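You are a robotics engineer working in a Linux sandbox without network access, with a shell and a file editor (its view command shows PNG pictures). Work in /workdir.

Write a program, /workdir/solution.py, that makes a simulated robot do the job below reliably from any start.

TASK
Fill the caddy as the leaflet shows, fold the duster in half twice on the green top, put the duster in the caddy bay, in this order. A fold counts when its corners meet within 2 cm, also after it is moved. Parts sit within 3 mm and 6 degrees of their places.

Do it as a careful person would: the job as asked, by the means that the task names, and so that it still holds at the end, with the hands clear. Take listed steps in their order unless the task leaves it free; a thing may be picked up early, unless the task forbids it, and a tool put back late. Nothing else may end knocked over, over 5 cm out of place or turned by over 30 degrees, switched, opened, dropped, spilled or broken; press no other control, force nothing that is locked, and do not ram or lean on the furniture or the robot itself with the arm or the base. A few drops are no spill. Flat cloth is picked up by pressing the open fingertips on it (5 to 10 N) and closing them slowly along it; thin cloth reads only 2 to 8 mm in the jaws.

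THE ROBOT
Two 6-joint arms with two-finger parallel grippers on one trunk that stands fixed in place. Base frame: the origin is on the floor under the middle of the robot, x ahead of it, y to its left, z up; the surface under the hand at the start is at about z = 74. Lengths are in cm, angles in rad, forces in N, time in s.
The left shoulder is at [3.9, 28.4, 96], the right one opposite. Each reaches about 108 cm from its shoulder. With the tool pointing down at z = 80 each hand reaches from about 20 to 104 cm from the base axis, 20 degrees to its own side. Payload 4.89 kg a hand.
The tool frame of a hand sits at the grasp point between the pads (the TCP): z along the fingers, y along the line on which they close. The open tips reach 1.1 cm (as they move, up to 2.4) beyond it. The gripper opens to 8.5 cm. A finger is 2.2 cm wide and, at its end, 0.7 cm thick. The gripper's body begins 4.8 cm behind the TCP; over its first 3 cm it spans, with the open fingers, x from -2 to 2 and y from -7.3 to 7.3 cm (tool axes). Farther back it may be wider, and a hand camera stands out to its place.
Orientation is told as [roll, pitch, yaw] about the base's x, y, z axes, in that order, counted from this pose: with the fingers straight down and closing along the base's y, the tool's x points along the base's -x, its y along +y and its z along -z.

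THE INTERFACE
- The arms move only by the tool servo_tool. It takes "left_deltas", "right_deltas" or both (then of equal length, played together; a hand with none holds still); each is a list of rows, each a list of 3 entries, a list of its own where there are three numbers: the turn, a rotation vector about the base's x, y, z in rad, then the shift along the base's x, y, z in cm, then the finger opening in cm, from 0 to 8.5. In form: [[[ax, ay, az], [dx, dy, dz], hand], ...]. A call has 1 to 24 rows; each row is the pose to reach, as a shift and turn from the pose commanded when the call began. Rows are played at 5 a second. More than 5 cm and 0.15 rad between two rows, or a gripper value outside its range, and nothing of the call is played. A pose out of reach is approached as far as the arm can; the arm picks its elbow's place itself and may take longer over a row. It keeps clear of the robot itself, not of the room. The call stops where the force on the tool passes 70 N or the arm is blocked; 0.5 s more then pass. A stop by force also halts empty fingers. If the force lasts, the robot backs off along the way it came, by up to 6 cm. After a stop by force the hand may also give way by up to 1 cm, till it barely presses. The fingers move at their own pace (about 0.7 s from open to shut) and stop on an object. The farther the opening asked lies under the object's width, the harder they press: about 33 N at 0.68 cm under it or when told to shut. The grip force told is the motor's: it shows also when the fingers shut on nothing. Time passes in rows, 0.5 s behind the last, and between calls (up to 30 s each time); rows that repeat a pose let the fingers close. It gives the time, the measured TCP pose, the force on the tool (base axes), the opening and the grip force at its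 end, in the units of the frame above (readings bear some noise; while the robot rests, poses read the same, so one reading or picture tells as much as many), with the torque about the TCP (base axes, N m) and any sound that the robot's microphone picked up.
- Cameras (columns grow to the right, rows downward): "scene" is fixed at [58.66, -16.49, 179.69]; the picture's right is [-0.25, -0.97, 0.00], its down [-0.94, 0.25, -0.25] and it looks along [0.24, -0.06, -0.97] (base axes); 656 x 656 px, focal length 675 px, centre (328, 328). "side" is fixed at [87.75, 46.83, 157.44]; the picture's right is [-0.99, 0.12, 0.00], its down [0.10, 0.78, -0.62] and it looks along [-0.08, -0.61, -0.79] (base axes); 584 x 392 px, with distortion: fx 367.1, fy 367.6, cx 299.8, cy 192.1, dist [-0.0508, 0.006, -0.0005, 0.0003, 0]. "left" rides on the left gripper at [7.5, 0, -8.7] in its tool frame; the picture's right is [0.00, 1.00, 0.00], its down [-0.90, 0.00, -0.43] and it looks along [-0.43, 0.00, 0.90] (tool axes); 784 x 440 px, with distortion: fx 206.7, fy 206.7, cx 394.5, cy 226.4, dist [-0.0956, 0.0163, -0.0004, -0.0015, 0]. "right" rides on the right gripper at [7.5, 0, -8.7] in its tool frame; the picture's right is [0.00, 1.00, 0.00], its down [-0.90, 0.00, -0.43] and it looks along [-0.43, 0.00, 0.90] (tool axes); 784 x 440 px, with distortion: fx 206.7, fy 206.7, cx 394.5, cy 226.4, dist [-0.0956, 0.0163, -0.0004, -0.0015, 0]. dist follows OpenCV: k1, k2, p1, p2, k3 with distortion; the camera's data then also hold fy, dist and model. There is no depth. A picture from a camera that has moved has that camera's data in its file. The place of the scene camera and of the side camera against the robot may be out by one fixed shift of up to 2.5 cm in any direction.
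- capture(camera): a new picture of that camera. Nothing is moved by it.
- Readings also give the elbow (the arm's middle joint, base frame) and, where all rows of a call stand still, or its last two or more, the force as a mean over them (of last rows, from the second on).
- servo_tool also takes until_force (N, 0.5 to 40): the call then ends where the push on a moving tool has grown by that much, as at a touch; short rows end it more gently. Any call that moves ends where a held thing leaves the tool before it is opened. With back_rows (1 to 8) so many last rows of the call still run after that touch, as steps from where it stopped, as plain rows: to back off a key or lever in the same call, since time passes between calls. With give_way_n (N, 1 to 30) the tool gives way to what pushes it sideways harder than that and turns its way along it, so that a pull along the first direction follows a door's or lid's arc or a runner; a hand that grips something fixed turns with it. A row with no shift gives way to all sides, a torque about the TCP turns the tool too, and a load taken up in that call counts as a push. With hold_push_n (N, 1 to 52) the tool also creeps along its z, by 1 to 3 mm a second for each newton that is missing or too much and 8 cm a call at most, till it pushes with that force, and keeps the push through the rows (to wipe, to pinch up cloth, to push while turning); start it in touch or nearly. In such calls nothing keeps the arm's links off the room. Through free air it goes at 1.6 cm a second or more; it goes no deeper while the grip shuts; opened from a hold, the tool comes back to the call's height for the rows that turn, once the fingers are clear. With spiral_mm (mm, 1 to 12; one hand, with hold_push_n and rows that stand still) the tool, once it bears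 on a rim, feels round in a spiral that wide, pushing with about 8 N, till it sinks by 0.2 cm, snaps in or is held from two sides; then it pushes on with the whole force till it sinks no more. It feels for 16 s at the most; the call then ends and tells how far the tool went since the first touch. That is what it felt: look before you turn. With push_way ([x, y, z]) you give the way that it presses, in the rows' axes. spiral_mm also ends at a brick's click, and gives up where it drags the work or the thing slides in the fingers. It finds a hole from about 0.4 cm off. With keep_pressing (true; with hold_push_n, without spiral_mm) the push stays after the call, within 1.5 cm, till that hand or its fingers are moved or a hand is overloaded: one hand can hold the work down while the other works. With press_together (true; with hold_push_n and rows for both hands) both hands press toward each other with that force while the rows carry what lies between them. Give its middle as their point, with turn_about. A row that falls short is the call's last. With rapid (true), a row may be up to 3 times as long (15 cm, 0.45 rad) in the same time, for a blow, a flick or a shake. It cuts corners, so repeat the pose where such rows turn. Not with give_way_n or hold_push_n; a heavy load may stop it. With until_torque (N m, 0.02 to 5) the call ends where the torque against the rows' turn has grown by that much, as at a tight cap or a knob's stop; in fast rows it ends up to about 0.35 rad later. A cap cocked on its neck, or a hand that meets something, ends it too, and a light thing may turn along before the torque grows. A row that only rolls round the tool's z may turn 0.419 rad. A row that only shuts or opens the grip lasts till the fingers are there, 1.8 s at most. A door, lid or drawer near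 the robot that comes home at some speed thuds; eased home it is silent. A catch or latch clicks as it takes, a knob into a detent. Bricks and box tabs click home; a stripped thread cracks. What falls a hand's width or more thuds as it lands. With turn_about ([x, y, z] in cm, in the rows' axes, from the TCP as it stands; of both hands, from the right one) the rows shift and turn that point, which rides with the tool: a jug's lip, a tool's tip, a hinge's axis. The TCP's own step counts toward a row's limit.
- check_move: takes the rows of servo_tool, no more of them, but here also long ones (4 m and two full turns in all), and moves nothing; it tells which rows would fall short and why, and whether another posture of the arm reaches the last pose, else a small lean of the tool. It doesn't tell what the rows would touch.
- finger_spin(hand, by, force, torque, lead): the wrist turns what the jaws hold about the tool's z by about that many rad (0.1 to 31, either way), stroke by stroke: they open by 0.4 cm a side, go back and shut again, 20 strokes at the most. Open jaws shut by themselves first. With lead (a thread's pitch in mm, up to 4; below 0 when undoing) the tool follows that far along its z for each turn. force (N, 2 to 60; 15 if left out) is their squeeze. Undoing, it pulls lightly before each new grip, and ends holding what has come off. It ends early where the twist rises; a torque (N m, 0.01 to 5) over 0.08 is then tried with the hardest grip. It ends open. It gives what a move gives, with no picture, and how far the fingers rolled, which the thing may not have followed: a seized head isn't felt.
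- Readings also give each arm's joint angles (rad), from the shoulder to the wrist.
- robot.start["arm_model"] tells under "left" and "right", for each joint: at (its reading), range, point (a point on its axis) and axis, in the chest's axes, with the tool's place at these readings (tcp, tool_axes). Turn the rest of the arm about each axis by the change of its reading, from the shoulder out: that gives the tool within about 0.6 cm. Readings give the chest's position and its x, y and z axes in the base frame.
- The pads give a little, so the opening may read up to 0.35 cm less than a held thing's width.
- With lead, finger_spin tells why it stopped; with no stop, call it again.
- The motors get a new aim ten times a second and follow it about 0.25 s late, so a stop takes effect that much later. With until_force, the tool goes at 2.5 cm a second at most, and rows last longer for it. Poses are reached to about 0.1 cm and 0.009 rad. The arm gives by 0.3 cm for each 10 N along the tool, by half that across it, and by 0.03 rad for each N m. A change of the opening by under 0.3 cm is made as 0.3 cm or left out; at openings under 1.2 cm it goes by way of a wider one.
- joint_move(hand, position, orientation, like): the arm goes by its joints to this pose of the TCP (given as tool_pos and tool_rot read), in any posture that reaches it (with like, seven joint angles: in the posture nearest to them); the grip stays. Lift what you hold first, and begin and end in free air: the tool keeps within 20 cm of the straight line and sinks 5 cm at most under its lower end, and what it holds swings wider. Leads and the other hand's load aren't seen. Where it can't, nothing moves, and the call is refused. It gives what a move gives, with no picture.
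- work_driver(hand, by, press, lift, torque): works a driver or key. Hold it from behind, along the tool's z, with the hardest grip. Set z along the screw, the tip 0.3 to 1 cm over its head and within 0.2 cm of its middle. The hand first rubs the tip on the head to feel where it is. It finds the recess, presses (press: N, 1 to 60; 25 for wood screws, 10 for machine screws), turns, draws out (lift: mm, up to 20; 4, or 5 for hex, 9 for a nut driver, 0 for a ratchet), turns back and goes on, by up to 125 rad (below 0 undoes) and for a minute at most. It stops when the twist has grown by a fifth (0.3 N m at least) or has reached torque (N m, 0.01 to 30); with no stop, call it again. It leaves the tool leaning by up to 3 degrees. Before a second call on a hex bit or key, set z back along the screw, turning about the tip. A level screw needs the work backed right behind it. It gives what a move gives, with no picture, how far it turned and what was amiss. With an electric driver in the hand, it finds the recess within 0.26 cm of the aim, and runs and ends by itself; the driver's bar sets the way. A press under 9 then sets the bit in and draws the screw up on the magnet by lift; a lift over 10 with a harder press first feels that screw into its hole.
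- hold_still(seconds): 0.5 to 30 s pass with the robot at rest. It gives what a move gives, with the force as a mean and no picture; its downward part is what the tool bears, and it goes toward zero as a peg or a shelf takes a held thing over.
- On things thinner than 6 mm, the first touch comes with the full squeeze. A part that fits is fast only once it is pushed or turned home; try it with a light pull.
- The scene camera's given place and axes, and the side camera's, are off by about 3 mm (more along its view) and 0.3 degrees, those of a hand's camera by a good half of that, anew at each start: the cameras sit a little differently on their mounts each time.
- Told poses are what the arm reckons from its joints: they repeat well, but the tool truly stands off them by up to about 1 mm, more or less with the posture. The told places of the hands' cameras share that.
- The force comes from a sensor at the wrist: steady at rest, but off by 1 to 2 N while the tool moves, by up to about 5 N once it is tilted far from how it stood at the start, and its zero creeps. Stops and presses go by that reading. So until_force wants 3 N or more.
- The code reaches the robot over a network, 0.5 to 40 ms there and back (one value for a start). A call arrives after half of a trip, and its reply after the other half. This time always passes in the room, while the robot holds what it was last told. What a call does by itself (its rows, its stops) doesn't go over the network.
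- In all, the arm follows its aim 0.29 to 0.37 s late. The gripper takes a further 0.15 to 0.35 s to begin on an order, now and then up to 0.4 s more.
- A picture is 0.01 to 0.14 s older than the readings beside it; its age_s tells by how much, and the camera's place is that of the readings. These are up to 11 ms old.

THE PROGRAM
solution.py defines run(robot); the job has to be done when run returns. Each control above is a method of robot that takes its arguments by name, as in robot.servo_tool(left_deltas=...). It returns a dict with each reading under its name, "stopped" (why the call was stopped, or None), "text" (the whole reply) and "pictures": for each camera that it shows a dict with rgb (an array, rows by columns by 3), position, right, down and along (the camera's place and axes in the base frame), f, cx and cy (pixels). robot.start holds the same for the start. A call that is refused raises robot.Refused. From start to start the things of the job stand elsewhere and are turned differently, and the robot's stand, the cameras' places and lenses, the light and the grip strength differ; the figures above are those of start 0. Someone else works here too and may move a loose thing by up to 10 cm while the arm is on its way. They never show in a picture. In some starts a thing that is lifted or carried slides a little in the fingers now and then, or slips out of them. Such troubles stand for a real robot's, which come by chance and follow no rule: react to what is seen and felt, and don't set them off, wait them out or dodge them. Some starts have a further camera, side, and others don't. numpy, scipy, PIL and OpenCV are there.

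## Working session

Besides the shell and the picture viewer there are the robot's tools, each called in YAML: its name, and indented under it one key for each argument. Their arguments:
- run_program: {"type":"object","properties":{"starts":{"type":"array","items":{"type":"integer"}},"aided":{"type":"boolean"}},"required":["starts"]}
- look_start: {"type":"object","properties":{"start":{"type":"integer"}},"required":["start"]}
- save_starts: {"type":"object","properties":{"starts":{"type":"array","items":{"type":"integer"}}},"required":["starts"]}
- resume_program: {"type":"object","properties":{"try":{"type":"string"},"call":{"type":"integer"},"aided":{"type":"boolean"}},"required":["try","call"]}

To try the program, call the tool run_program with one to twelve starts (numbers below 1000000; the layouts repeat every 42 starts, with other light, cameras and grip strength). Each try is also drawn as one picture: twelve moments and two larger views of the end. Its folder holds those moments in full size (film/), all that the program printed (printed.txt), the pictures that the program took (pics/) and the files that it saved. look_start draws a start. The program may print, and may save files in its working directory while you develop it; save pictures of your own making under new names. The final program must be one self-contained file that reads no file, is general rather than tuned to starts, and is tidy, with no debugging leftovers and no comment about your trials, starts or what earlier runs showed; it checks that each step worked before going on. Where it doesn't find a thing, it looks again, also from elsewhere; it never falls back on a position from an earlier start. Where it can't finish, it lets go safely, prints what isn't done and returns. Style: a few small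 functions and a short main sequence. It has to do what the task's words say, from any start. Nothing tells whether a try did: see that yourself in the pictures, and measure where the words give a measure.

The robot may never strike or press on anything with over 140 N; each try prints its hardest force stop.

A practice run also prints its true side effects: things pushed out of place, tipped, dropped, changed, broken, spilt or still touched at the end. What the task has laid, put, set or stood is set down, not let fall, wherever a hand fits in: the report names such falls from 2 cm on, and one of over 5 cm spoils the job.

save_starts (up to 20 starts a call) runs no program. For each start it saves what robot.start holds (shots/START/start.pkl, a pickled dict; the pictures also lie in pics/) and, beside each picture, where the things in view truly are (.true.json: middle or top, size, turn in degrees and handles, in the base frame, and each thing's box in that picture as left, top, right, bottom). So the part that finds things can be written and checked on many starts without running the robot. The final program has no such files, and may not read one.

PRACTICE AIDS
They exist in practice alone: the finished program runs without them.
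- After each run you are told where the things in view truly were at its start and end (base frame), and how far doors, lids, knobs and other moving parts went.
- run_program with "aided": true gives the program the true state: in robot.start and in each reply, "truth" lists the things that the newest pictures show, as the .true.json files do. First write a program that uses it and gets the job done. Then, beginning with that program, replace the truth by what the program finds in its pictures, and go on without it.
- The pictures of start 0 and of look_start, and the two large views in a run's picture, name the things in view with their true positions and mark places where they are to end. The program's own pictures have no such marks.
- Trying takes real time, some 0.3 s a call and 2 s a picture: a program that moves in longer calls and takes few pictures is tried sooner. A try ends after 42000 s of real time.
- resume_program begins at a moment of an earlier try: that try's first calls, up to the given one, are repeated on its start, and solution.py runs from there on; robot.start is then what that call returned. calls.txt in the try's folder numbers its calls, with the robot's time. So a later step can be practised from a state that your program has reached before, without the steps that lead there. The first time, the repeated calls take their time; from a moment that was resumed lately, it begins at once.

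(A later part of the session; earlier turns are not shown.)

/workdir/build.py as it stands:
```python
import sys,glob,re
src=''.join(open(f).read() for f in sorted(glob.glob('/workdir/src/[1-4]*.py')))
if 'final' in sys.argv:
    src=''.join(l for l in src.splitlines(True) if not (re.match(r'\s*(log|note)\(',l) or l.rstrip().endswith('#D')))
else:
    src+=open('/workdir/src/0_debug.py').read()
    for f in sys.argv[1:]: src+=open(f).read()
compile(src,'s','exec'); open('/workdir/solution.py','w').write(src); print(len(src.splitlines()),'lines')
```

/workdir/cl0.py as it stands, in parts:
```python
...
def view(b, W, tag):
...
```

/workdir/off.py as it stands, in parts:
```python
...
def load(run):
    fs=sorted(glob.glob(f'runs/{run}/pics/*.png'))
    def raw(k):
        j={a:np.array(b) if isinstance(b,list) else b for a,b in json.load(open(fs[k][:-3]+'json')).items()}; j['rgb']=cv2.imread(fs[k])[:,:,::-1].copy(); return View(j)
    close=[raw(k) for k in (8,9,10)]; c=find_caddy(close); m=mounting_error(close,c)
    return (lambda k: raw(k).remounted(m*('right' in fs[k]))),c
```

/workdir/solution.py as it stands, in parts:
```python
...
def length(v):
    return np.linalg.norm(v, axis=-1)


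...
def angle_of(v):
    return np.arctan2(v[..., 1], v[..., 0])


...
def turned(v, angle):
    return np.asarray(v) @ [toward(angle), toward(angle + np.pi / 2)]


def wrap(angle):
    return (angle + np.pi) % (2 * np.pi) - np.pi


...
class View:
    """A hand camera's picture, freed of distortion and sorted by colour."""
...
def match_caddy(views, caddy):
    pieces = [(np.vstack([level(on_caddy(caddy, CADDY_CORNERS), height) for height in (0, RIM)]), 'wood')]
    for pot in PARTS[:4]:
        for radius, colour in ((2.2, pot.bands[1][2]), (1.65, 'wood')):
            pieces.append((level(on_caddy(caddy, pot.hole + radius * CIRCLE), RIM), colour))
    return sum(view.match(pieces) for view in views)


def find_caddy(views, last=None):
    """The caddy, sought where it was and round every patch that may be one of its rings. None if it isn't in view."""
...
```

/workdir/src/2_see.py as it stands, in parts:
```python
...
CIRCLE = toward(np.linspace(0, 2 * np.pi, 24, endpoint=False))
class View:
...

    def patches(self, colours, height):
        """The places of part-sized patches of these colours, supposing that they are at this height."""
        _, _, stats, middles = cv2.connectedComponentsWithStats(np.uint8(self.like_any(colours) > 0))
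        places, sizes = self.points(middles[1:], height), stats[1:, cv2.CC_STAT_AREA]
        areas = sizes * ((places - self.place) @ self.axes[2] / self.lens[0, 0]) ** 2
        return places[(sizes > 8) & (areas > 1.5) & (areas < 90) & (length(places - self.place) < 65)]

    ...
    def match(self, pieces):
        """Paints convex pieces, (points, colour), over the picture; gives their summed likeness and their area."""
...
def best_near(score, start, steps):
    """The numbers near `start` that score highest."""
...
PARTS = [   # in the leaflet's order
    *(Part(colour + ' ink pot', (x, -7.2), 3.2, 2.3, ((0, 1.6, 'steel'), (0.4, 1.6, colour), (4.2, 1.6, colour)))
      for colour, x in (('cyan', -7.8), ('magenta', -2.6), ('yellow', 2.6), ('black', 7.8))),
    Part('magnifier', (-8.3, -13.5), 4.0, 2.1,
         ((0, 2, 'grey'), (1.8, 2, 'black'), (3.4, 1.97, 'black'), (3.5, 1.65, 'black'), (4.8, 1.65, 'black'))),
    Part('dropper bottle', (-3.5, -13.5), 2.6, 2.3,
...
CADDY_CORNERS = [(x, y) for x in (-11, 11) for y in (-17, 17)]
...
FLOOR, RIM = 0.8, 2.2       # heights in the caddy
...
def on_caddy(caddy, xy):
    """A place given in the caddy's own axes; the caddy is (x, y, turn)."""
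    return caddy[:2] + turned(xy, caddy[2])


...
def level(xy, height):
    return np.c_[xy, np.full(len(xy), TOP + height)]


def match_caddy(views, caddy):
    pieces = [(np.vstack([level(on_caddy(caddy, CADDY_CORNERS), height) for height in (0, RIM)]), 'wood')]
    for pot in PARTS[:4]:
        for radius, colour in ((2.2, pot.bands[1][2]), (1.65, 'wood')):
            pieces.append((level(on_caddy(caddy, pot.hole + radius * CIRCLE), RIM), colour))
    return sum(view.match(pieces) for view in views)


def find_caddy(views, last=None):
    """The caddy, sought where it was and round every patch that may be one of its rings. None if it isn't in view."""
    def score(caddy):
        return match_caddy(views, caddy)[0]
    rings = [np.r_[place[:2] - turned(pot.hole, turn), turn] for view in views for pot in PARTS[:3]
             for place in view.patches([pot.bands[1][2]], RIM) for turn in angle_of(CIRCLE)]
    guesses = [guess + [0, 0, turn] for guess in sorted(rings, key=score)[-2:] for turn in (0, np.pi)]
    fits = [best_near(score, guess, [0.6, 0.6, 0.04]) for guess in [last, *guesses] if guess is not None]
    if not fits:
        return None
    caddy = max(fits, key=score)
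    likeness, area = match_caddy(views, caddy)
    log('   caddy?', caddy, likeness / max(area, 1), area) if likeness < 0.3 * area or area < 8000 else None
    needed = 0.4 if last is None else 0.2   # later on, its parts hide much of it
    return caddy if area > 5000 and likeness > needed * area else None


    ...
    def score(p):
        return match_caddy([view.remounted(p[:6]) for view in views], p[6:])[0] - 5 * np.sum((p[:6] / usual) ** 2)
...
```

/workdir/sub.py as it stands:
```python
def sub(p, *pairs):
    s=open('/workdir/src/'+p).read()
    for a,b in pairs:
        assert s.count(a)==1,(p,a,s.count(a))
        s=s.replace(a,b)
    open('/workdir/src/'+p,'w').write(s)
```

```bash
cd /workdir && cat src/3_fill.py
```

```text
class Bench:
    """What has been seen of the workplace."""
    front = caddy = lane = duster = None

    def __init__(self):
        self.spots = {}

    def hole(self, part):
        return on_caddy(self.caddy, part.hole)

    def see_caddy(self, views):
        caddy = find_caddy(views, self.caddy)
        self.caddy = self.caddy if caddy is None else caddy
        return caddy is not None

    def see_part(self, views, part, near=None):
        """Seeks a part on the top within the arms' reach, or within a push or a fall from `near`."""
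        def may_be_at(place):
            if any(self.is_seated(other) and length(place - self.hole(other)) < 2 for other in PARTS if other != part):
                return False
            if near is not None:
                return length(place - near[:2]) < 13
            return -2 < place[0] - self.front < 52 and place[1] > self.caddy[1] - 22 and length(place - self.duster) > 8
        twin = LOOK_ALIKE.get(part)
        self.spots[part] = find_part(views, part, self.caddy, may_be_at, None if self.is_seated(twin) else twin)

    def is_seated(self, part):
        spot = self.spots.get(part)
        return spot is not None and spot.foot[2] == TOP + FLOOR and spot.axis is UP

    def posts(self, without):
        """The other parts, the duster and the caddy's walls as upright cylinders: x, y, radius, top."""
        rows = [(*spot.foot[:2], part.bands[0][1], spot.foot[2] + tall(part)) if stands(spot) else
                (*middle(part, spot)[:2], tall(part) / 2, spot.foot[2] + part.bands[0][1])
                for part, spot in self.spots.items() if spot is not None and part != without]
        walls = [(*xy, 0.4, TOP + RIM) for xy in on_caddy(self.caddy, CADDY_WALLS)]
        return np.array(rows + [(*self.duster, 10, TOP + 3)] + walls)

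    def free_place(self, part):
        """A place on the top that both hands reach, as far as may be from everything else."""
        places = np.array([(self.front + dx, y) for dx in range(7, 21, 2) for y in range(-16, 10, 2)])
        places = places[np.all([length(places - BASES[hand][:2]) < 86 for hand in HANDS], 0)]
        posts = self.posts(part)
        from_parts = (length(places[:, None] - posts[:, :2]) - posts[:, 2]).min(1)
        return places[np.argmax(np.minimum(from_parts, off_caddy(self.caddy, places)))]


def survey(arms, shift):
    """Views of the whole top."""
    views = []
    for hand, stations in (('left', [14]), ('right', [-8, -30, -52])):
        arms.park_other(hand)
        views += [arms.look(hand, pose([74 + shift, y + shift], 28, np.pi / 2)) for y in stations]
    return views


def get_bearings(arms, bench):
    """Finds the caddy, sets the right camera true by it, and measures the front edge; then finds the rest."""
    for shift in (0, 6, -6):
        views = survey(arms, shift)
        roughly = find_caddy(views)
        if roughly is not None:
            block = on_caddy(roughly, (0, -9))
            close = [arms.look('right', pose(block, 12, heading('right', block) + turn)) for turn in (1.3, 0, -1.3)]
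            if bench.see_caddy(close):
                break
    else:
        raise Stuck('the caddy was not found')
    arms.mounting['right'] = mounting_error(close, bench.caddy)
    bench.lane = max(2, on_caddy(bench.caddy, CADDY_CORNERS)[:, 1].max() + 24)
    bench.front = front_edge(arms.look('right', pose([front_edge(views[1]) + 8, -4], 14)))
    log('bearings', front_edge(views[1]), bench.front, bench.caddy, arms.mounting['right'] * [1, 1, 1, 57, 57, 57])
    bench.duster = np.array([bench.front + 20, bench.caddy[1] + 70])
    see_duster(arms, bench)
    for part in PARTS:
        bench.see_part(views, part)


def look_closely(arms, bench, hand, place, back):
    """Two views of a place, from its left and its right, and so far back from above it."""
    arms.park_other(hand)
    way, farthest = heading(hand, place), [bench.front + 42, np.inf]
    stations = [pose(np.minimum(place[:2] + turned([3 - back, side], way), farthest), 12, way) for side in (7, -7)]
    stations.sort(key=lambda q: length(q[:2] - arms.at(hand)[:2]))
    if arms.at(hand)[2] > TOP + 20:
        arms.move({hand: moved(stations[0], dz=8)})
    return [arms.look(hand, q) for q in stations]


# ---------------------------------------------------------------- filling the caddy

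LEANS = np.radians([0, 10, 20, 30, 40, 50])
Grasp = namedtuple('Grasp', 'room pose lean width')


def clearance(q, gap, posts):
    """The least distance from a hand, taken as a set of balls, to the posts."""
    balls = [(0, 0, -7.5, 3.2), (0, 0, -14, 4.5), (7.5, 0, -9.5, 2.5)]
    for side in (-1, 1):
        balls += [(x, side * (gap / 2 + 0.35), z, 0.5) for x in (-0.7, 0.7) for z in (1.9, 0.8, -0.3, -1.4)]
        balls += [(0, side * (gap / 2 + 1.2), -2.4, 1.4), (0, side * (gap / 2 + 1.8), -4.8, 1.8)]
    balls = np.array(balls)
    tcp, axes = tool_of(q)
    centres = (tcp + balls[:, :3] @ axes.T)[:, None]
    beside, above = length(centres[..., :2] - posts[:, :2]) - posts[:, 2], centres[..., 2] - posts[:, 3]
    return np.min(np.hypot(np.maximum(beside, 0), np.maximum(above, 0)) - balls[:, 3:])


def best_grasp(hand, xy, height, lean, width, posts, yaws=None, spare=1.6):
    """The roll with most room for a hand whose pads are at `xy` and whose fingertips' lowest edge is at `height`."""
    ahead = heading(hand, xy)
    grasps = [Grasp(-np.inf, None, lean, width)]
    for yaw in ahead + (np.radians(range(-100, 101, 5)) if yaws is None else wrap(np.array(yaws) - ahead)):
        q = pose(xy + np.sin(lean) * toward(yaw), height + 1.1 * abs(np.sin(lean)), yaw, lean * toward(yaw))
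        if in_reach(hand, q) and in_reach(hand, moved(q, dz=8)):
            room = min(clearance(q, width + spare, posts), 1.2) - 0.15 * abs(yaw - ahead) - 0.4 * abs(lean)
            grasps.append(Grasp(room, q, lean, width))
    return max(grasps, key=room_of)


def room_of(grasp):
    return grasp.room


def take_part(arms, hand, grasp):
    """Grips a part and lifts it clear of the others."""
    q = grasp.pose
    arms.move({hand: np.r_[q[:2], TOP + 11, q[3:]]}, grip=min(8.5, grasp.width + 1.6))
    if not arms.move({hand: q}, step=1.0, until_force=8):
        arms.lift(hand, 0.3)
    if arms.at(hand)[2] > q[2] + 1.5:
        log('   blocked', arms.at(hand) - q)
        return False
    arms.set_grip([hand], grasp.width - 0.7, 4)
    log('   grip', arms.opening(hand)) if abs(arms.opening(hand) - grasp.width) > 0.2 else None
    return arms.opening(hand) > grasp.width - 0.5 and arms.lift(hand, 8.5)


def lower_part(arms, hand, q):
    """Lowers the held part till it touches; tells whether it came down to the pose."""
    if arms.move({hand: moved(q, dz=2.8)}, step=3, settle=1):
        arms.move({hand: moved(q, dz=-1.2)}, step=0.3, until_force=10)
    return arms.at(hand)[2] < q[2] + 0.7


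def over_hole(bench, part, lean):
    return best_grasp('right', bench.hole(part), FLOOR + part.grip, lean, part.width, bench.posts(part), spare=0.9)


def insert(arms, bench, part, lean):
    """Carries the held part to its hole, sights the caddy once more and sets the part in."""
    for _ in range(3):
        q, hole = over_hole(bench, part, lean).pose, bench.hole(part)
        if q is None or not arms.move({'right': moved(q, dz=8)}, step=3.5, settle=2):
            return
        if bench.see_caddy([arms.look('right')]) and length(bench.hole(part) - hole) < 1.5:
            break
    q = moved(q, *(bench.hole(part) - hole))
    if not lower_part(arms, 'right', q) and arms.opening('right') > part.width - 0.5:
        arms.set_grip(['right'], part.width - 0.7, hold_push_n=12, spiral_mm=4, **DOWNWARD)
        log('   spiral', (arms.at('right') - q)[:3])


def plan_standing(bench, hand, part):
    """The grasp of a standing part and, unless it can go straight to its hole, the one that sets it in the open."""
    spot, posts, free = bench.spots[part], bench.posts(part), bench.free_place(part)
    place = middle(part, spot)[:2]
    picks = [best_grasp(hand, place, spot.foot[2] - TOP + part.grip, lean, part.width, posts) for lean in LEANS]
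    pick = max((pick._replace(room=min(pick.room, over_hole(bench, part, pick.lean).room)) for pick in picks),
               key=room_of)
    upright = spot.axis is UP or off_caddy(bench.caddy, place) > 0
    if hand == 'right' and upright and (pick.room > -0.4 or length(place - free) < 3):
        return pick, None
    pick = max(picks, key=room_of)
    return pick, best_grasp(hand, free, part.grip, pick.lean, part.width, posts)


def plan_fallen(bench, hand, part):
    """Grasps that stand a fallen part up by a quarter turn of the hand, or first lay it where there is room."""
    spot, posts, free = bench.spots[part], bench.posts(part), bench.free_place(part)
    centre, radius, along = middle(part, spot), part.bands[0][1], angle_of(spot.axis)
    held, low = spot.foot + (part.grip + 1) * spot.axis, max(0.2, radius - 1.3)

    def upending(xy, yaw):
        return best_grasp(hand, xy, low, -0.87, part.width, posts, [yaw])
    if on_its_head(spot):
        return (best_grasp(hand, centre[:2], low, -0.87, part.width, posts),
                best_grasp(hand, free, low, 0.7, part.width, posts))
    if upending(held[:2], along).room > -0.5 and centre[2] < TOP + radius + 0.6 and abs(spot.axis[2]) < 0.35:
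        return upending(held[:2], along), best_grasp(hand, free, part.grip - 0.3, 0.7, part.width, posts)
    height = max(low, centre[2] - TOP - 1.2)
    pick = max((best_grasp(hand, held[:2], height, lean, part.width, posts, [along, along + np.pi])
                for lean in LEANS), key=room_of)
    by_ends = max((best_grasp(hand, centre[:2], height, lean, tall(part), posts, [along - np.pi / 2, along + np.pi / 2])
                   for lean in LEANS), key=room_of)
    if pick.room < min(-0.1, by_ends.room) and abs(spot.axis[2]) < 0.35:
        pick = by_ends
    if pick.pose is None:
        return pick, None
    rooms = minimum_filter1d([upending(free, way).room for way in angle_of(CIRCLE)], 5, mode='wrap')
    ways = angle_of(CIRCLE)[rooms >= min(rooms.max(), -0.2)]
    return pick, best_grasp(hand, free, low, pick.lean, pick.width, posts, pick.pose[3] - along + ways)


def advance(arms, bench, hand, part):
    """Takes a part to its hole, or to a place and attitude from which it can go there."""
    pick, aside = (plan_standing if stands(bench.spots[part]) else plan_fallen)(bench, hand, part)
    log('  ', hand, 'pick', *pick, 'aside', aside.pose) if aside is not None else None
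    if pick.pose is None or (aside and aside.pose is None):
        return
    if take_part(arms, hand, pick):
        if aside is None:
            insert(arms, bench, part, pick.lean)
        elif arms.move({hand: moved(aside.pose, dz=10)}, step=3.5):
            lower_part(arms, hand, aside.pose)
    bench.spots[part] = Spot(np.r_[arms.at(hand)[:2], TOP + RIM], UP)
    arms.set_grip([hand], min(8.5, max(pick.width + 0.9, arms.grip[hand])))
    arms.withdraw([hand])


def seat(arms, bench, part):
    """Works on a part till it is seen to sit in its hole."""
    for attempt in range(20):
        if bench.spots[part] is None:
            bench.see_part(survey(arms, attempt % 3 * 4 - 4), part)
            continue
        place = middle(part, bench.spots[part])
        far = {hand: length(place[:2] - BASES[hand][:2]) for hand in HANDS}
        hand = 'right' if far['right'] < max(far['left'], 98 if stands(bench.spots[part]) else 86) else 'left'
        views = look_closely(arms, bench, hand, place, attempt // 3 % 3 * 4)
        if length(place[:2] - bench.caddy[:2]) < 20:
            bench.see_caddy(views)
        bench.see_part(views, part, place)
        if bench.is_seated(part):
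            return
        if bench.spots[part] is not None and length(middle(part, bench.spots[part]) - place) < 4:
            advance(arms, bench, hand, part)
    raise Stuck(f'the {part.name} is not in its hole')


def fill_caddy(arms, bench):
    for part in PARTS:
        seat(arms, bench, part)
```

```bash
cd /workdir && cat src/1_arms.py; cat off.py; tail -60 src/4_duster.py; ls runs | tail -50 | tr '\n' ' '; nproc
```

```text
"""Fills the proofing caddy, folds the duster twice and lays it in the caddy's bay.

Lengths are in cm and angles in rad, in the base frame; heights count from the green top.
"""
from collections import namedtuple
from copy import copy
from itertools import permutations, product

import cv2
import numpy as np
from scipy.ndimage import gaussian_filter1d, minimum_filter1d
from scipy.optimize import minimize
from scipy.spatial.transform import Rotation as Rot

TOP = 74.0
HANDS = ('left', 'right')
SIGN = {'left': 1, 'right': -1}
BASES = {'left': np.array([6.0, 42.0, 96.0]), 'right': np.array([6.0, -42.0, 96.0])}
FINGER = 2.35       # from the TCP to the shut fingertips
UP = np.array([0, 0, 1.0])
HAND_DOWN = np.diag([-1.0, 1.0, -1.0])
DOWNWARD = dict(push_way=[0, 0, -1])


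class Stuck(Exception):
    """A step of the job could not be done. It is raised only after the hands have let go."""


# ---------------------------------------------------------------- geometry

def length(v):
    return np.linalg.norm(v, axis=-1)


def unit(v):
    return v / np.maximum(length(v), 1e-9)[..., None]


def cross2(a, b):
    return a[..., 0] * b[..., 1] - a[..., 1] * b[..., 0]


def angle_of(v):
    return np.arctan2(v[..., 1], v[..., 0])


def toward(angle):
    return np.stack([np.cos(angle), np.sin(angle)], -1)


def turned(v, angle):
    return np.asarray(v) @ [toward(angle), toward(angle + np.pi / 2)]


def wrap(angle):
    return (angle + np.pi) % (2 * np.pi) - np.pi


# ---------------------------------------------------------------- the arms

def pose(xy, height, yaw=0.0, tilt=(0.0, 0.0)):
    """A hand's pose: its fingertips' place, its roll about the fingers, and the way and angle that they lean."""
    return np.r_[xy, TOP + height, yaw, tilt].astype(float)


def moved(q, dx=0.0, dy=0.0, dz=0.0):
    return q + [dx, dy, dz, 0, 0, 0]


def tool_of(q):
    """The TCP and the tool axes of a pose."""
    axes = (Rot.from_rotvec([q[5], -q[4], 0]) * Rot.from_euler('z', q[3])).as_matrix() @ HAND_DOWN
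    return q[:3] - FINGER * axes[:, 2], axes


def pose_of(tip, axes, near):
    """The pose with these tool axes; its roll is counted within half a turn of `near`."""
    q = np.r_[tip, 0, unit(axes[:2, 2]) * np.arccos(min(1, -axes[2, 2]))]
    twist = (tool_of(q)[1] @ HAND_DOWN).T @ axes @ HAND_DOWN
    q[3] = near + wrap(angle_of(twist[:, 0]) - near)
    return q


def heading(hand, place):
    """The direction of the plane in which an arm reaches for a place."""
    v = place[:2] - BASES[hand][:2]
    return angle_of(v) + SIGN[hand] * np.arcsin(min(1, 13.3 / length(v)))


def in_reach(hand, q):
    tcp, axes = tool_of(q)
    wrist = tcp - 24.2 * axes[:, 2]
    way = toward(heading(hand, wrist))
    wrist = wrist - 10 * unit(np.cross(axes[:, 2], [-way[1], way[0], 0])) - BASES[hand]
    return np.hypot(wrist[:2] @ way, wrist[2]) < 80 and abs(q[3] - angle_of(way)) < 2.8


def within_reach(hand, q):
    """The pose, leaning outward as far as the arm needs."""
    step = np.r_[0, 0, 0, 0, 0.02 * toward(heading(hand, q))]
    return next((q + k * step for k in range(55) if in_reach(hand, q + k * step)), q)


def rise(gap):
    """How much shorter the fingers are when open."""
    return 5.67 - np.sqrt(32.5 - (gap / 2 - 0.6) ** 2)


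class Arms:
    """The robot, moved by poses. Each move tells whether it ran to its end."""

    def __init__(self, robot):
        self.robot, self.state = robot, robot.start
        self.grip = {hand: min(8.5, self.opening(hand)) for hand in HANDS}
        self.mounting = {hand: np.zeros(6) for hand in HANDS}

    def opening(self, hand):
        return self.state[hand + '_opening']

    def at(self, hand):
        axes = Rot.from_euler('xyz', self.state[hand + '_tool_rot']).as_matrix() @ HAND_DOWN
        tip = self.state[hand + '_tool_pos'] + FINGER * axes[:, 2]
        return pose_of(tip, axes, heading(hand, tip))

    def play(self, rows, **options):
        """Plays rows of {hand: (pose, opening)}."""
        last = {hand: self.at(hand) for hand in rows[0]}
        for first in range(0, len(rows), 24):
            deltas = {hand + '_deltas': [] for hand in last}
            for hand in last:
                place0, axes0 = tool_of(last[hand])
                for row in rows[first:first + 24]:
                    last[hand], self.grip[hand] = row[hand]
                    place, axes = tool_of(last[hand])
                    turn = Rot.from_matrix(axes @ axes0.T).as_rotvec()
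                    deltas[hand + '_deltas'].append([turn.tolist(), (place - place0).tolist(), float(self.grip[hand])])
            try:
                self.state = self.robot.servo_tool(**deltas, **options)
            except self.robot.Refused:
                log('   REFUSED', __import__('sys').exc_info()[1])
                return False
            if self.state['stopped']:
                log('   stopped', self.state['stopped'][8:70]) if not options else None
                return False
        log('   SHORT', *[np.r_[q, self.at(h)] for h, q in last.items()]) if any(length(q[:3] - self.at(h)[:3]) > 2 for h, q in last.items()) else None
        return all(length(q[:3] - self.at(hand)[:3]) < 2 for hand, q in last.items())

    def move(self, *waypoints, step=4.5, grip=None, settle=0, **options):
        """Moves in straight lines through waypoints of {hand: pose}, then rests for `settle` rows."""
        last = {hand: self.at(hand) for hand in waypoints[0]}
        rows = []
        for point in waypoints:
            point = {hand: within_reach(hand, q) for hand, q in point.items()}
            spans = [q - last[hand] for hand, q in point.items()]
            count = 1 + int(max(max(length(span[:3]) / step, length(span[3:]) / 0.135) for span in spans))
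            rows += [{hand: (last[hand] + (q - last[hand]) * k / count, self.grip[hand] if grip is None else grip)
                      for hand, q in point.items()} for k in range(1, count + 1)]
            last = point
        return self.play(rows + rows[-1:] * settle, **options)

    def lift(self, hand, by):
        return self.move({hand: moved(self.at(hand), dz=by)}, step=3)

    def withdraw(self, hands):
        """Raises hands that have let go till they are clear of everything."""
        clear = {hand: moved(self.at(hand), dz=max(0, TOP + 12 - self.at(hand)[2])) for hand in hands}
        return any(self.move(clear, step=3) for _ in range(3))

    def set_grip(self, hands, opening, rows=3, **options):
        return self.play([{hand: (self.at(hand), opening) for hand in hands}] * rows, **options)

    def park_other(self, hand):
        """Takes the other hand out of this one's way."""
        other = HANDS[hand == 'left']
        rest = pose([46, 52 * SIGN[other]], 28)
        if length(self.at(other) - rest) > 1:
            self.move({other: rest})

    def look(self, hand, q=None):
        """A view from the hand's camera, taken at a pose if one is given."""
        if q is not None:
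            self.move({hand: q}, grip=8.5, settle=2)
        shot = self.robot.capture(camera=hand)
        keep(shot, hand)  #D
        return View(shot['pictures'][hand]).remounted(self.mounting[hand])

import json,glob,cv2,numpy as np,sys
import solution as S
from solution import *
np.set_printoptions(precision=2,suppress=True)
def load(run):
    fs=sorted(glob.glob(f'runs/{run}/pics/*.png'))
    def raw(k):
        j={a:np.array(b) if isinstance(b,list) else b for a,b in json.load(open(fs[k][:-3]+'json')).items()}; j['rgb']=cv2.imread(fs[k])[:,:,::-1].copy(); return View(j)
    close=[raw(k) for k in (8,9,10)]; c=find_caddy(close); m=mounting_error(close,c)
    return (lambda k: raw(k).remounted(m*('right' in fs[k]))),c
    return np.abs(turned(outline - on_caddy(bench.caddy, BAY), -bench.caddy[2])).max() < BAY_SIDE / 2 + 0.3


def stow_duster(arms, bench):
    """Looks, and does the next thing that the duster needs, till it lies twice folded in the bay."""
    folds, way, widest, idle, smoothed = 0, 0.0, 0, 0, False
    for _ in range(56):
        outline = see_duster(arms, bench)
        note('round %d folds %d' % (_, folds), outline)
        free = off_caddy(bench.caddy, outline).min() > 1 and outline[:, 1].mean() > bench.lane - 20
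        if free and overhangs(bench, outline):
            start = deep_inside(outline, outline.mean(0))
            slide(arms, bench, outline, start, start + [8, 0], 0)
            arms.withdraw(['left'])
            continue
        lead = lead_of(outline, folds, way, 0.8)
        mark(*[lead.near + turned([0, k * lead.span / 2], lead.way) for k in (-1, 1)]) if lead else None  #D
        if folds and lead is None:
            folds, way, widest = 0, 0.0, 0
            continue
        if folds and not smoothed:
            smooth_corners(arms, bench, lead, folds)
            smoothed = True
            continue
        if folds == 2 and in_bay(bench, outline):
            return
        widest, idle = (area_of(outline), 0) if folds or area_of(outline) > widest + 30 else (widest, idle + 1)
        if lead is None or not free or idle > (5 if lead.whole else 2):
            loosen(arms, bench, outline)
            folds, widest = 0, 0
            continue
        lead, way, smoothed = bring_to_edge(arms, bench, outline, lead, folds), 0.0, False
        if lead and folds == 2:
            way = carry_to_bay(arms, bench)
        elif lead and fold(arms, bench, lead, folds):
            folds += 1
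            way = np.pi / 2 if folds == 1 else -np.pi / 4
    raise Stuck('the duster does not lie folded in the bay')


# ---------------------------------------------------------------- the job

STEPS = [('find the things', get_bearings),
         ('fill the caddy', fill_caddy),
         ('fold the duster twice and put it in the bay', stow_duster),
         ('check that the parts still sit in their holes', fill_caddy)]


def run(robot):
    arms, bench = Arms(robot), Bench()
    for number, (_, step) in enumerate(STEPS):
        try:
            step(arms, bench)
            log(['', 'FILLED', 'DONE', ''][number], arms.state['t'])
        except Stuck as trouble:
            print(f'Stopped: {trouble}. Not done:', '; '.join(name for name, _ in STEPS[number:]))
            break
    arms.withdraw(HANDS)
    for hand in HANDS:
        arms.park_other(hand)
051_start22 052_start22 053_start22 054_start12 054_start14 054_start15 054_start22 054_start23 054_start4 054_start6 054_start9 055_start23 056_start23 057_start23 058_start23 059_start23 060_start23 061_start1 061_start14 061_start16 061_start17 061_start23 061_start25 061_start28 061_start9 062_start1 062_start44 062_start45 062_start47 062_start49 062_start52 062_start53 062_start55 062_start60 062_start65 063_start30 063_start31 063_start32 063_start33 063_start34 063_start35 063_start36 063_start37 063_start38 063_start39 063_start40 063_start41 064_start32 064_start37 064_start39 2
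```

```bash
cd /workdir && cat src/0_debug.py; grep -n "caddy?" runs/064_start37/log.txt | head -20; ls runs/064_start37 | head -8; ls runs/064_start37/pics | sed -n 40,56p | tr '\n' ' '; python - <<'E'
import pickle
d=pickle.load(open('runs/064_start37/k043.pkl','rb'))
print(type(d), d.keys() if isinstance(d,dict) else len(d))
E
```

```text
import pickle as _pickle
_LOG = open('log.txt', 'w'); _KEEP = []; _T = {}
_NAMES = dict(zip([p.name for p in PARTS], ['cyan ink pot','magenta ink pot','yellow ink pot','black ink pot','stand magnifier','dropper bottle','small dabber','marking crayon','round proof stamp']))
def log(*a):
    print(*[np.round(x, 2).tolist() if isinstance(x, (np.ndarray, float)) else x for x in a], file=_LOG, flush=True)
def keep(reply, hand):
    _T.update({t['name']: t for t in reply.get('truth', [])}); _T['t'] = reply.get('t')
    _KEEP.append(1)
    _pickle.dump(dict(pic=reply['pictures'][hand], truth=reply.get('truth'), hand=hand, t=reply.get('t')), open('k%03d.pkl' % len(_KEEP), 'wb'))
def keep_fit(part, rated, near):
    _T['rated'] = rated
    r, s = max(rated, key=lambda p: p[0], default=(0, None)); t = _T.get(_NAMES[part.name])
    e = None if s is None or t is None else middle(part, s) - t['centre']
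    bad = s is None or r < 0.55 or s.axis is not UP or (e is not None and length(e) > (0.6 if near is None else 0.2))
    log('  fit' + ('!' if bad else ''), len(_KEEP), part.name, 'far' if near is None else 'near', r, s and s.foot, s and (s.axis is UP or s.axis), 'err', e, t and t['tilt'])
def note(tag, c=None):
    d = _T.get('duster'); own = d and np.array(d['own_corners'])
    log(tag, 'k', len(_KEEP), 't', _T.get('t'), own if own is None else str(own.round(1).tolist()).replace(' ', ''), d and d['lies_open'])
    _T.setdefault('notes', []).append(dict(tag=tag, k=len(_KEEP), c=c, own=own, marks=[])); _pickle.dump(_T['notes'], open('notes.pkl', 'wb'))
def mark(*p):
    _T['notes'][-1]['marks'] = p; _pickle.dump(_T['notes'], open('notes.pkl', 'wb'))
34:   caddy? [84.66, -56.21, 1.61] -0.12 64123.0
35:   caddy? [84.63, -56.19, 1.6] -0.12 64124.0
36:   caddy? [84.62, -56.19, 1.6] -0.12 64318.0
40:   caddy? [84.58, -56.16, 1.6] -0.2 62746.0
41:   caddy? [84.6, -56.14, 1.6] -0.2 62766.0
42:   caddy? [84.6, -56.19, 1.6] -0.2 62761.0
calls.txt
film
film.png
k001.pkl
k002.pkl
k003.pkl
k004.pkl
k005.pkl
058_right.png 066_right.json 066_right.png 073_right.json 073_right.png 076_right.json 076_right.png 078_right.json 078_right.png 080_right.json 080_right.png 090_right.json 090_right.png 093_right.json 093_right.png 095_right.json 095_right.png <class 'dict'> dict_keys(['pic', 'truth', 'hand', 't'])
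```

```bash
cd /workdir && sed -n 26,46p runs/064_start37/log.txt | cut -c1-200; cat > t33.py <<'E'
import pickle,glob,sys,numpy as np
from solution import *
np.set_printoptions(precision=2,suppress=True)
def K(run,k): return pickle.load(open(f'runs/{run}/k{k:03d}.pkl','rb'))
d=K('064_start37',6)
print([ (t['name']) for t in d['truth']])
print([t for t in d['truth'] if 'caddy' in t['name']][0])
E
python t33.py
```

```text
  fit 40 magnifier near 0.71 [58.94, -48.95, 74.8] True err [0.04, -0.05, 0.0] 0
  fit 42 dropper bottle near 1.11 [91.44, -32.88, 74.0] True err [0.04, 0.02, 0.0] 0
   stopped in row 5 (right hand): the held thing left the tool; the comma
  fit! 44 dropper bottle near 0 None None err None 90
  fit! 48 dropper bottle far 0.95 [89.73, -26.48, 75.32] [-0.49, 0.87, -0.07] err [0.01, 0.05, -0.24] 90
  fit! 50 dropper bottle near 0.99 [89.58, -26.46, 75.68] [-0.46, 0.88, -0.14] err [-0.04, 0.1, -0.12] 90
   right pick -0.47 [88.41, -24.25, 75.04, 2.06, 0.41, -0.77] -0.87 2.6 aside [58.7, -15.85, 76.71, 0.23, 0.68, 0.16]
  fit 52 dropper bottle near 1.15 [58.5, -15.93, 74.0] True err [0.1, -0.03, 0.0] 0
   caddy? [84.66, -56.21, 1.61] -0.12 64123.0
   caddy? [84.63, -56.19, 1.6] -0.12 64124.0
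   caddy? [84.62, -56.19, 1.6] -0.12 64318.0
  fit! 57 dropper bottle near 1.03 [98.1, -59.01, 73.45] [0.07, 0.07, 1.0] err [0.54, 0.12, -0.56] 0
   right pick 1.09 [98.52, -58.79, 75.94, -0.06, 0.17, -0.01] 0.17 2.6 aside [58.25, -15.96, 76.49, 0.23, 0.17, 0.04]
  fit 59 dropper bottle near 1.3 [57.73, -16.07, 74.0] True err [0.13, 0.03, 0.0] 0
   caddy? [84.58, -56.16, 1.6] -0.2 62746.0
   caddy? [84.6, -56.14, 1.6] -0.2 62766.0
   caddy? [84.6, -56.19, 1.6] -0.2 62761.0
  fit! 64 dropper bottle near 1.26 [99.23, -58.81, 76.2] True err [1.03, 0.29, 2.2] 0
   grip 1.89
  fit! 66 dropper bottle near 1.22 [99.71, -58.36, 76.2] True err [1.31, 0.14, 2.2] 0
   grip 1.92
['caddy', 'cyan ink pot', 'magenta ink pot', 'yellow ink pot', 'black ink pot', 'stand magnifier', 'dropper bottle', 'small dabber', 'round proof stamp', 'marking crayon', 'duster', 'green top', 'caddy bay']
{'name': 'caddy', 'centre': [72.7, -56.6, 75.1], 'size': [22.0, 34.0, 2.2], 'yaw': -87.0, 'tilt': 0, 'foot_top_z': [74.0, 76.2]}
```

```bash
cd /workdir && cat > t33.py <<'E'
import pickle,glob,sys,numpy as np,cv2
from solution import *
np.set_printoptions(precision=2,suppress=True)
def K(run,k): return pickle.load(open(f'runs/{run}/k{k:03d}.pkl','rb'))
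true=np.array([72.7,-56.6,np.radians(-87)])
for ks in ((43,44),(49,50),(41,42)):
    v=[View(K('064_start37',k)['pic']) for k in ks]
    c=find_caddy(v,true); print(ks,c,match_caddy(v,true), None if c is None else match_caddy(v,c))
for k in (53,54):
    v=[View(K('064_start37',k)['pic'])]
    c=find_caddy(v,true); print(k,c,match_caddy(v,true), None if c is None else match_caddy(v,c))
im=np.vstack([np.hstack([K('064_start37',k)['pic']['rgb'][:300] for k in ks]) for ks in ((43,44),(53,54))])
cv2.imwrite('v/m.png',cv2.resize(im[...,::-1],None,fx=.6,fy=.6))
E
python t33.py
```

```text
(43, 44) [ 84.12 -56.15   1.62] [102411.34 119600.  ] [105662.64 110546.  ]
(49, 50) [ 72.63 -56.9   -1.53] [67319.56 71537.  ] [68742.58 70036.  ]
(41, 42) [ 72.64 -56.76  -1.53] [80343.48 83831.  ] [81638.93 83187.  ]
53 [ 72.61 -56.42  -1.53] [27474.19 28559.  ] [27737.89 28118.  ]
54 [ 72.62 -56.43  -1.53] [27675.64 28714.  ] [27921. 28328.]
```

View /workdir/v/m.png

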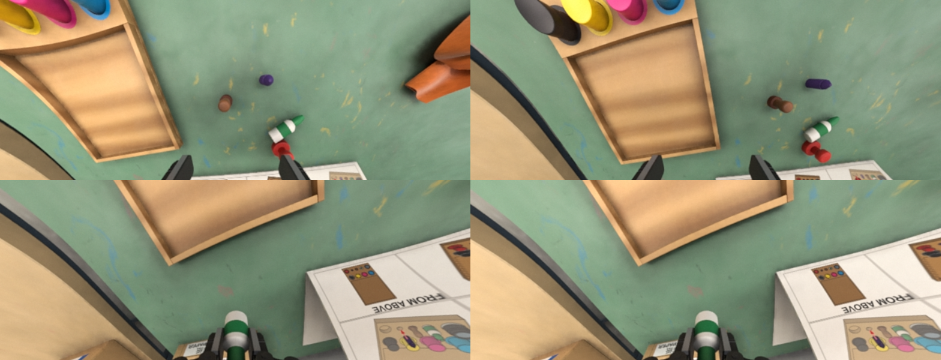

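```bash
cd /workdir && cp -r src old/src_c && python - <<'E'
from sub import sub
sub('2_see.py',
('''def match_caddy(views, caddy):
    pieces = [(np.vstack([level(on_caddy(caddy, CADDY_CORNERS), height) for height in (0, RIM)]), 'wood')]
''','''def match_caddy(views, caddy, grow=0.0):
    corners = on_caddy(caddy, CADDY_CORNERS + grow * np.sign(CADDY_CORNERS))
    pieces = [(np.vstack([level(corners, height) for height in (0, RIM)]), 'wood')]
'''),
('''    rings = [np.r_[place[:2] - turned(pot.hole, turn), turn] for view in views for pot in PARTS[:3]
             for place in view.patches([pot.bands[1][2]], RIM) for turn in angle_of(CIRCLE)]
    guesses = [guess + [0, 0, turn] for guess in sorted(rings, key=score)[-2:] for turn in (0, np.pi)]
    fits = [best_near(score, guess, [0.6, 0.6, 0.04]) for guess in [last, *guesses] if guess is not None]
    if not fits:
        return None
    caddy = max(fits, key=score)
''','''
    def contrast(caddy):
        return 2 * score(caddy) - match_caddy(views, caddy, 4)[0]
    turns = angle_of(CIRCLE) if last is None else last[2] + np.linspace(-0.75, 0.75, 7)
    rings = [np.r_[place[:2] - turned(pot.hole, turn), turn] for view in views for pot in PARTS[:3]
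             for place in view.patches([pot.bands[1][2]], RIM) for turn in turns]
    guesses = sorted(rings, key=contrast)[-2:]
    guesses += [guess + [0, 0, np.pi] for guess in guesses] if last is None else [last]
    caddy = max((best_near(score, guess, [0.6, 0.6, 0.04]) for guess in guesses), key=contrast, default=None)
    if caddy is None:
        return None
'''))
E
python build.py; cat > t34.py <<'E'
import json,glob,cv2,numpy as np,sys
import solution as S
from solution import *
np.set_printoptions(precision=2,suppress=True)
def ringl(views,c):
    out=[]
    for pot in PARTS[:3]:
        disc=lambda r,col:(level(on_caddy(c,pot.hole+r*CIRCLE),RIM),col)
        a=sum(v.match([disc(2.2,pot.bands[1][2])])-v.match([disc(1.65,pot.bands[1][2])]) for v in views)
        out.append(a[0]/max(a[1],1))
    return np.array(out)
for run in sys.argv[1:]:
    fs=sorted(glob.glob(f'{run}/pics/*.png'))
    def raw(k):
        j={a:np.array(b) if isinstance(b,list) else b for a,b in json.load(open(fs[k][:-3]+'json')).items()}; j['rgb']=cv2.imread(fs[k])[:,:,::-1].copy(); return View(j)
    sv=[raw(k) for k in range(4,8)]
    ks=(15,16,17) if run.endswith('start39') else (8,9,10)
    close=[raw(k) for k in ks]
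    r=find_caddy(sv); c=find_caddy(close)
    if r is None or c is None: print(run,'NONE',r,c); continue
    l,a=match_caddy(sv,r); o=match_caddy(sv,r,4)[0]
    e=np.r_[length((r-c)[:2]),wrap(r[2]-c[2])]
    print(run[5:],'BAD' if e[0]>1 or abs(e[1])>.05 else '',e,'like %.2f contrast %.2f'%(l/a,(2*l-o)/a),ringl(sv,r).round(1),flush=True)
E
(python t34.py runs/048_* runs/063_* runs/064_start39 > a.txt 2>&1 &) ; python t34.py runs/054_* runs/061_* runs/062_* > b.txt 2>&1; sleep 20; cat a.txt b.txt | awk '{$1=$1};1' | cut -c1-90
```

```text
1212 lines
048_start20 [0.11 0. ] like 0.86 contrast 1.63 [-1. -0.7 -0.9]
048_start21 [0.24 0. ] like 0.92 contrast 1.54 [-0.6 0.2 0.2]
048_start22 [0.21 0. ] like 0.93 contrast 1.55 [-0.8 -0.1 0.1]
048_start23 BAD [57.58 2.81] like 0.44 contrast 1.04 [0. 0. 0.]
048_start24 [ 0.2 -0. ] like 0.93 contrast 1.54 [-0.9 -0.1 0. ]
048_start25 BAD [8.37 1.57] like 0.88 contrast 1.50 [-1. -0.6 -0.5]
048_start26 [ 0.37 -0. ] like 0.87 contrast 1.55 [-1. -0.7 -0.4]
048_start27 [0.12 0. ] like 0.87 contrast 1.52 [-1. -0.6 -0.6]
048_start28 [0.34 0. ] like 0.86 contrast 1.48 [-0.8 -0.1 -0.2]
048_start29 [0.11 0. ] like 0.89 contrast 1.67 [-0.7 0. -0. ]
063_start30 [0.1 0. ] like 0.84 contrast 1.44 [-1. -0.9 -0.9]
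063_start31 [ 0.43 -0. ] like 0.91 contrast 1.43 [-0.8 0.3 0.3]
063_start32 [0.24 0. ] like 0.90 contrast 1.54 [-1. -0.5 -0.6]
runs/063_start33 NONE None [ 73.25 -38.74 -1.21]
runs/063_start34 NONE [121.65 -83.37 0.64] None
063_start35 [ 0.31 -0. ] like 0.90 contrast 1.55 [-0.8 -0.1 0.6]
063_start36 [ 0.08 -0. ] like 0.91 contrast 1.41 [-0.9 0.3 0.6]
063_start37 [ 0.25 -0. ] like 0.88 contrast 1.61 [-1. -0.5 -0.4]
063_start38 [0.34 0.01] like 0.88 contrast 1.48 [-0.7 -0.1 0.2]
063_start39 BAD [49.61 0.28] like 0.80 contrast 0.83 [-1. -1. -1.]
runs/063_start40 NONE None [ 76.56 -39.74 -1.42]
063_start41 [0.66 0.02] like 0.88 contrast 1.47 [-1. -0.5 -0.5]
064_start39 BAD [49.42 0.28] like 0.81 contrast 0.83 [-1. -1. -1.]
054_start12 [ 0.47 -0. ] like 0.87 contrast 1.42 [-0.9 -0.5 -0.6]
054_start14 [0.75 0.01] like 0.88 contrast 1.39 [-0.8 -0.1 -0.6]
054_start15 [0.4 0.01] like 0.86 contrast 1.48 [-0.9 -0.5 -0.5]
054_start22 [0.21 0. ] like 0.93 contrast 1.55 [-0.9 -0.2 0.1]
054_start23 BAD [57.6 2.81] like 0.43 contrast 1.05 [0. 0. 0.]
054_start4 [ 0.03 -0.01] like 0.89 contrast 1.58 [-1. -0.5 -0.5]
054_start6 [0.19 0. ] like 0.88 contrast 1.49 [-0.6 -0.1 -0.5]
054_start9 [0.05 0. ] like 0.92 contrast 1.52 [-0.7 0.1 -0.1]
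runs/061_start1 NONE None None
061_start14 [0.77 0. ] like 0.87 contrast 1.39 [-0.8 -0.1 -0.6]
runs/061_start16 NONE None [ 71.55 -32.96 -1.74]
061_start17 [0.41 0. ] like 0.91 contrast 1.46 [-0.6 0.3 0.4]
061_start23 BAD [57.63 2.81] like 0.43 contrast 1.02 [0. 0. 0.]
061_start25 [0.45 0.01] like 0.87 contrast 1.50 [-1. -0.6 -0.5]
061_start28 [0.33 0.01] like 0.87 contrast 1.48 [-0.8 -0.1 -0.2]
061_start9 [0.04 0. ] like 0.93 contrast 1.52 [-0.7 0.1 -0.2]
runs/062_start1 NONE None None
062_start44 [ 0.43 -0. ] like 0.88 contrast 1.37 [-1. -0.4 -0.2]
runs/062_start45 NONE None [ 69.81 -48. 5.96]
062_start47 [0.18 0. ] like 0.87 contrast 1.53 [-0.8 -0.1 -0.4]
runs/062_start49 NONE None [123.39 -56.6 0.92]
runs/062_start52 NONE None [ 72.33 -55.79 -2.91]
062_start53 [ 0.33 -0. ] like 0.92 contrast 1.52 [-0.9 -0.5 -0.4]
runs/062_start55 NONE None [ 75.34 -51.66 -1.25]
062_start60 [0.36 0. ] like 0.90 contrast 1.46 [-0.6 0.3 0.5]
062_start65 BAD [56.43 2.81] like 0.46 contrast 1.04 [0. 0. 0.]
```

```bash
cd /workdir && python - <<'E'
from sub import sub
sub('2_see.py',
('''    def patches(self, colours, height):
        """The places of part-sized patches of these colours, supposing that they are at this height."""
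''','''    def patches(self, colours, height, least=1.5, most=90):
        """The places of patches of these colours and such an area, supposing that they are at this height."""
'''),
('(areas > 1.5) & (areas < 90)','(areas > least) & (areas < most)'),
('''    """The caddy, sought where it was and round every patch that may be one of its rings. None if it isn't in view."""
''','''    """The caddy, sought where it was and at every patch that may be its wood or a ring. None if it isn't in view."""
'''),
('''    guesses = sorted(rings, key=contrast)[-2:]
''','''    woods = [np.r_[place[:2], turn] for view in views for place in view.patches(['wood'], RIM, 150, 1500)
             for turn in turns]
    guesses = sorted(rings + woods, key=contrast)[-2:]
'''))
s=open('t34.py').read()
s=s.replace("""    ks=(15,16,17) if run.endswith('start39') else (8,9,10)
""","""    zs=[json.load(open(f[:-3]+'json'))['position'][2] for f in fs[:30]]
    k0=max(k for k in range(4,26) if zs[k-1]>105 and all(z<100 for z in zs[k:k+4]) and abs(zs[k+3]-zs[k]-2)<.3); ks=range(k0,k0+3)
""")
s=s[:s.index("    print(run[5:],'BAD'")]+"""    l2,a2=match_caddy(close,c); o2=match_caddy(close,c,4)[0]
    print(run[5:].replace('_start',':'),'BAD %s'%e if e[0]>1 or abs(e[1])>.05 else '',k0,'%.2f %.2f | %.2f %.2f;'%(l/a,(2*l-o)/a,l2/a2,(2*l2-o2)/a2),flush=True,end=' ')
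"""
open('t34.py','w').write(s)
E
python build.py; (python t34.py runs/048_* runs/063_* runs/064_start39 > a.txt 2>&1 &) ; python t34.py runs/054_* runs/061_* runs/062_* > b.txt 2>&1; sleep 20; cat a.txt b.txt
```

```text
1214 lines
048:20  8 0.86 1.63 | 0.86 1.75; 048:21  8 0.92 1.54 | 0.88 1.55; 048:22  8 0.93 1.55 | 0.88 1.53; Traceback (most recent call last):
  File "/workdir/t34.py", line 18, in <module>
    k0=max(k for k in range(4,26) if zs[k-1]>105 and all(z<100 for z in zs[k:k+4]) and abs(zs[k+3]-zs[k]-2)<.3); ks=range(k0,k0+3)
ValueError: max() iterable argument is empty
054:12  8 0.87 1.42 | 0.85 1.52; 054:14  8 0.88 1.39 | 0.88 1.51; 054:15  8 0.86 1.48 | 0.89 1.50; 054:22  8 0.93 1.55 | 0.88 1.53; Traceback (most recent call last):
  File "/workdir/t34.py", line 18, in <module>
    k0=max(k for k in range(4,26) if zs[k-1]>105 and all(z<100 for z in zs[k:k+4]) and abs(zs[k+3]-zs[k]-2)<.3); ks=range(k0,k0+3)
ValueError: max() iterable argument is empty
```

```bash
cd /workdir && python - <<'E'
import json,glob
for run in ('048_start23','061_start1','063_start34','062_start49'):
    fs=sorted(glob.glob(f'runs/{run}/pics/*.png'))
    print(run,[round(json.load(open(f[:-3]+'json'))['position'][2]) for f in fs[:24]])
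E
```

```text
048_start23 [113, 112, 184, 171, 113, 113, 113, 113, 109, 109, 109, 99, 116, 92, 92, 91, 92, 91, 93, 92, 97, 97, 96, 96]
061_start1 [116, 112, 184, 143, 113, 113, 113, 113, 113, 113, 113, 113, 97, 97, 97, 99, 117, 113, 113, 113, 113, 97, 97, 95]
063_start34 [108, 111, 175, 161, 113, 113, 113, 113, 108, 108, 108, 113, 113, 113, 113, 109, 109, 108, 99, 117, 97, 97, 95, 97]
062_start49 [115, 110, 183, 159, 113, 113, 113, 113, 113, 113, 113, 113, 97, 97, 97, 99, 117, 94, 93, 93, 97, 97, 95, 95]
```

```bash
cd /workdir && python - <<'E'
s=open('t34.py').read()
s=s.replace("k0=max(k for k in range(4,26) if zs[k-1]>105 and all(z<100 for z in zs[k:k+4]) and abs(zs[k+3]-zs[k]-2)<.3)","k0=min(k for k in range(8,25) if abs(zs[k+3]-99)<.4 and 'left' in fs[k+4])")
open('t34.py','w').write(s)
E
(python t34.py runs/048_* runs/063_* runs/064_start39 > a.txt 2>&1 &) ; python t34.py runs/054_* runs/061_* runs/062_* > b.txt 2>&1; sleep 20; cat a.txt b.txt
```

```text
048:20  8 0.86 1.63 | 0.86 1.75; 048:21  8 0.92 1.54 | 0.88 1.55; 048:22  8 0.93 1.55 | 0.88 1.53; 048:23  8 0.86 1.51 | 0.86 1.36; 048:24  8 0.93 1.54 | 0.88 1.55; 048:25  12 0.88 1.50 | 0.89 1.68; 048:26  8 0.87 1.55 | 0.89 1.69; 048:27  8 0.87 1.52 | 0.86 1.74; 048:28  8 0.86 1.48 | 0.90 1.53; 048:29  8 0.89 1.67 | 0.90 1.42; 063:30  8 0.84 1.44 | 0.87 1.42; 063:31  8 0.91 1.43 | 0.93 1.39; 063:32  8 0.90 1.54 | 0.86 1.36; 063:33  8 0.86 1.56 | 0.86 1.55; 063:34  15 0.85 1.62 | 0.86 1.58; 063:35  8 0.90 1.55 | 0.88 1.37; 063:36  8 0.91 1.41 | 0.93 1.40; 063:37  8 0.88 1.61 | 0.91 1.59; 063:38  8 0.88 1.48 | 0.88 1.38; 063:39  15 0.87 1.48 | 0.90 1.77; 063:40  8 0.87 1.58 | 0.86 1.73; 063:41  8 0.88 1.47 | 0.87 1.62; 064:39  15 0.87 1.48 | 0.90 1.77; 054:12  8 0.87 1.42 | 0.85 1.52; 054:14  8 0.88 1.39 | 0.88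 1.51; 054:15  8 0.86 1.48 | 0.89 1.50; 054:22  8 0.93 1.55 | 0.88 1.53; 054:23  8 0.86 1.51 | 0.86 1.36; 054:4  8 0.89 1.58 | 0.90 1.54; 054:6  8 0.88 1.49 | 0.93 1.50; 054:9  8 0.92 1.52 | 0.90 1.56; 061:1  12 0.83 1.58 | 0.82 1.70; 061:14  8 0.87 1.39 | 0.88 1.50; 061:16  12 0.86 1.58 | 0.84 1.73; 061:17  8 0.91 1.46 | 0.92 1.40; 061:23  8 0.86 1.51 | 0.86 1.36; 061:25  8 0.87 1.50 | 0.89 1.69; 061:28  8 0.87 1.48 | 0.90 1.52; 061:9  8 0.93 1.52 | 0.90 1.56; 062:1  16 0.84 1.58 | 0.82 1.71; 062:44  8 0.88 1.37 | 0.88 1.69; 062:45  12 0.87 1.58 | 0.85 1.48; 062:47  8 0.87 1.53 | 0.92 1.56; 062:49  12 0.87 1.60 | 0.91 1.77; 062:52  12 0.83 1.42 | 0.89 1.55; 062:53  8 0.92 1.52 | 0.89 1.53; 062:55  8 0.88 1.47 | 0.89 1.54; 062:60  8 0.90 1.46 | 0.90 1.56; 062:65  8 0.83 1.49 | 0.80 1.32; 
```

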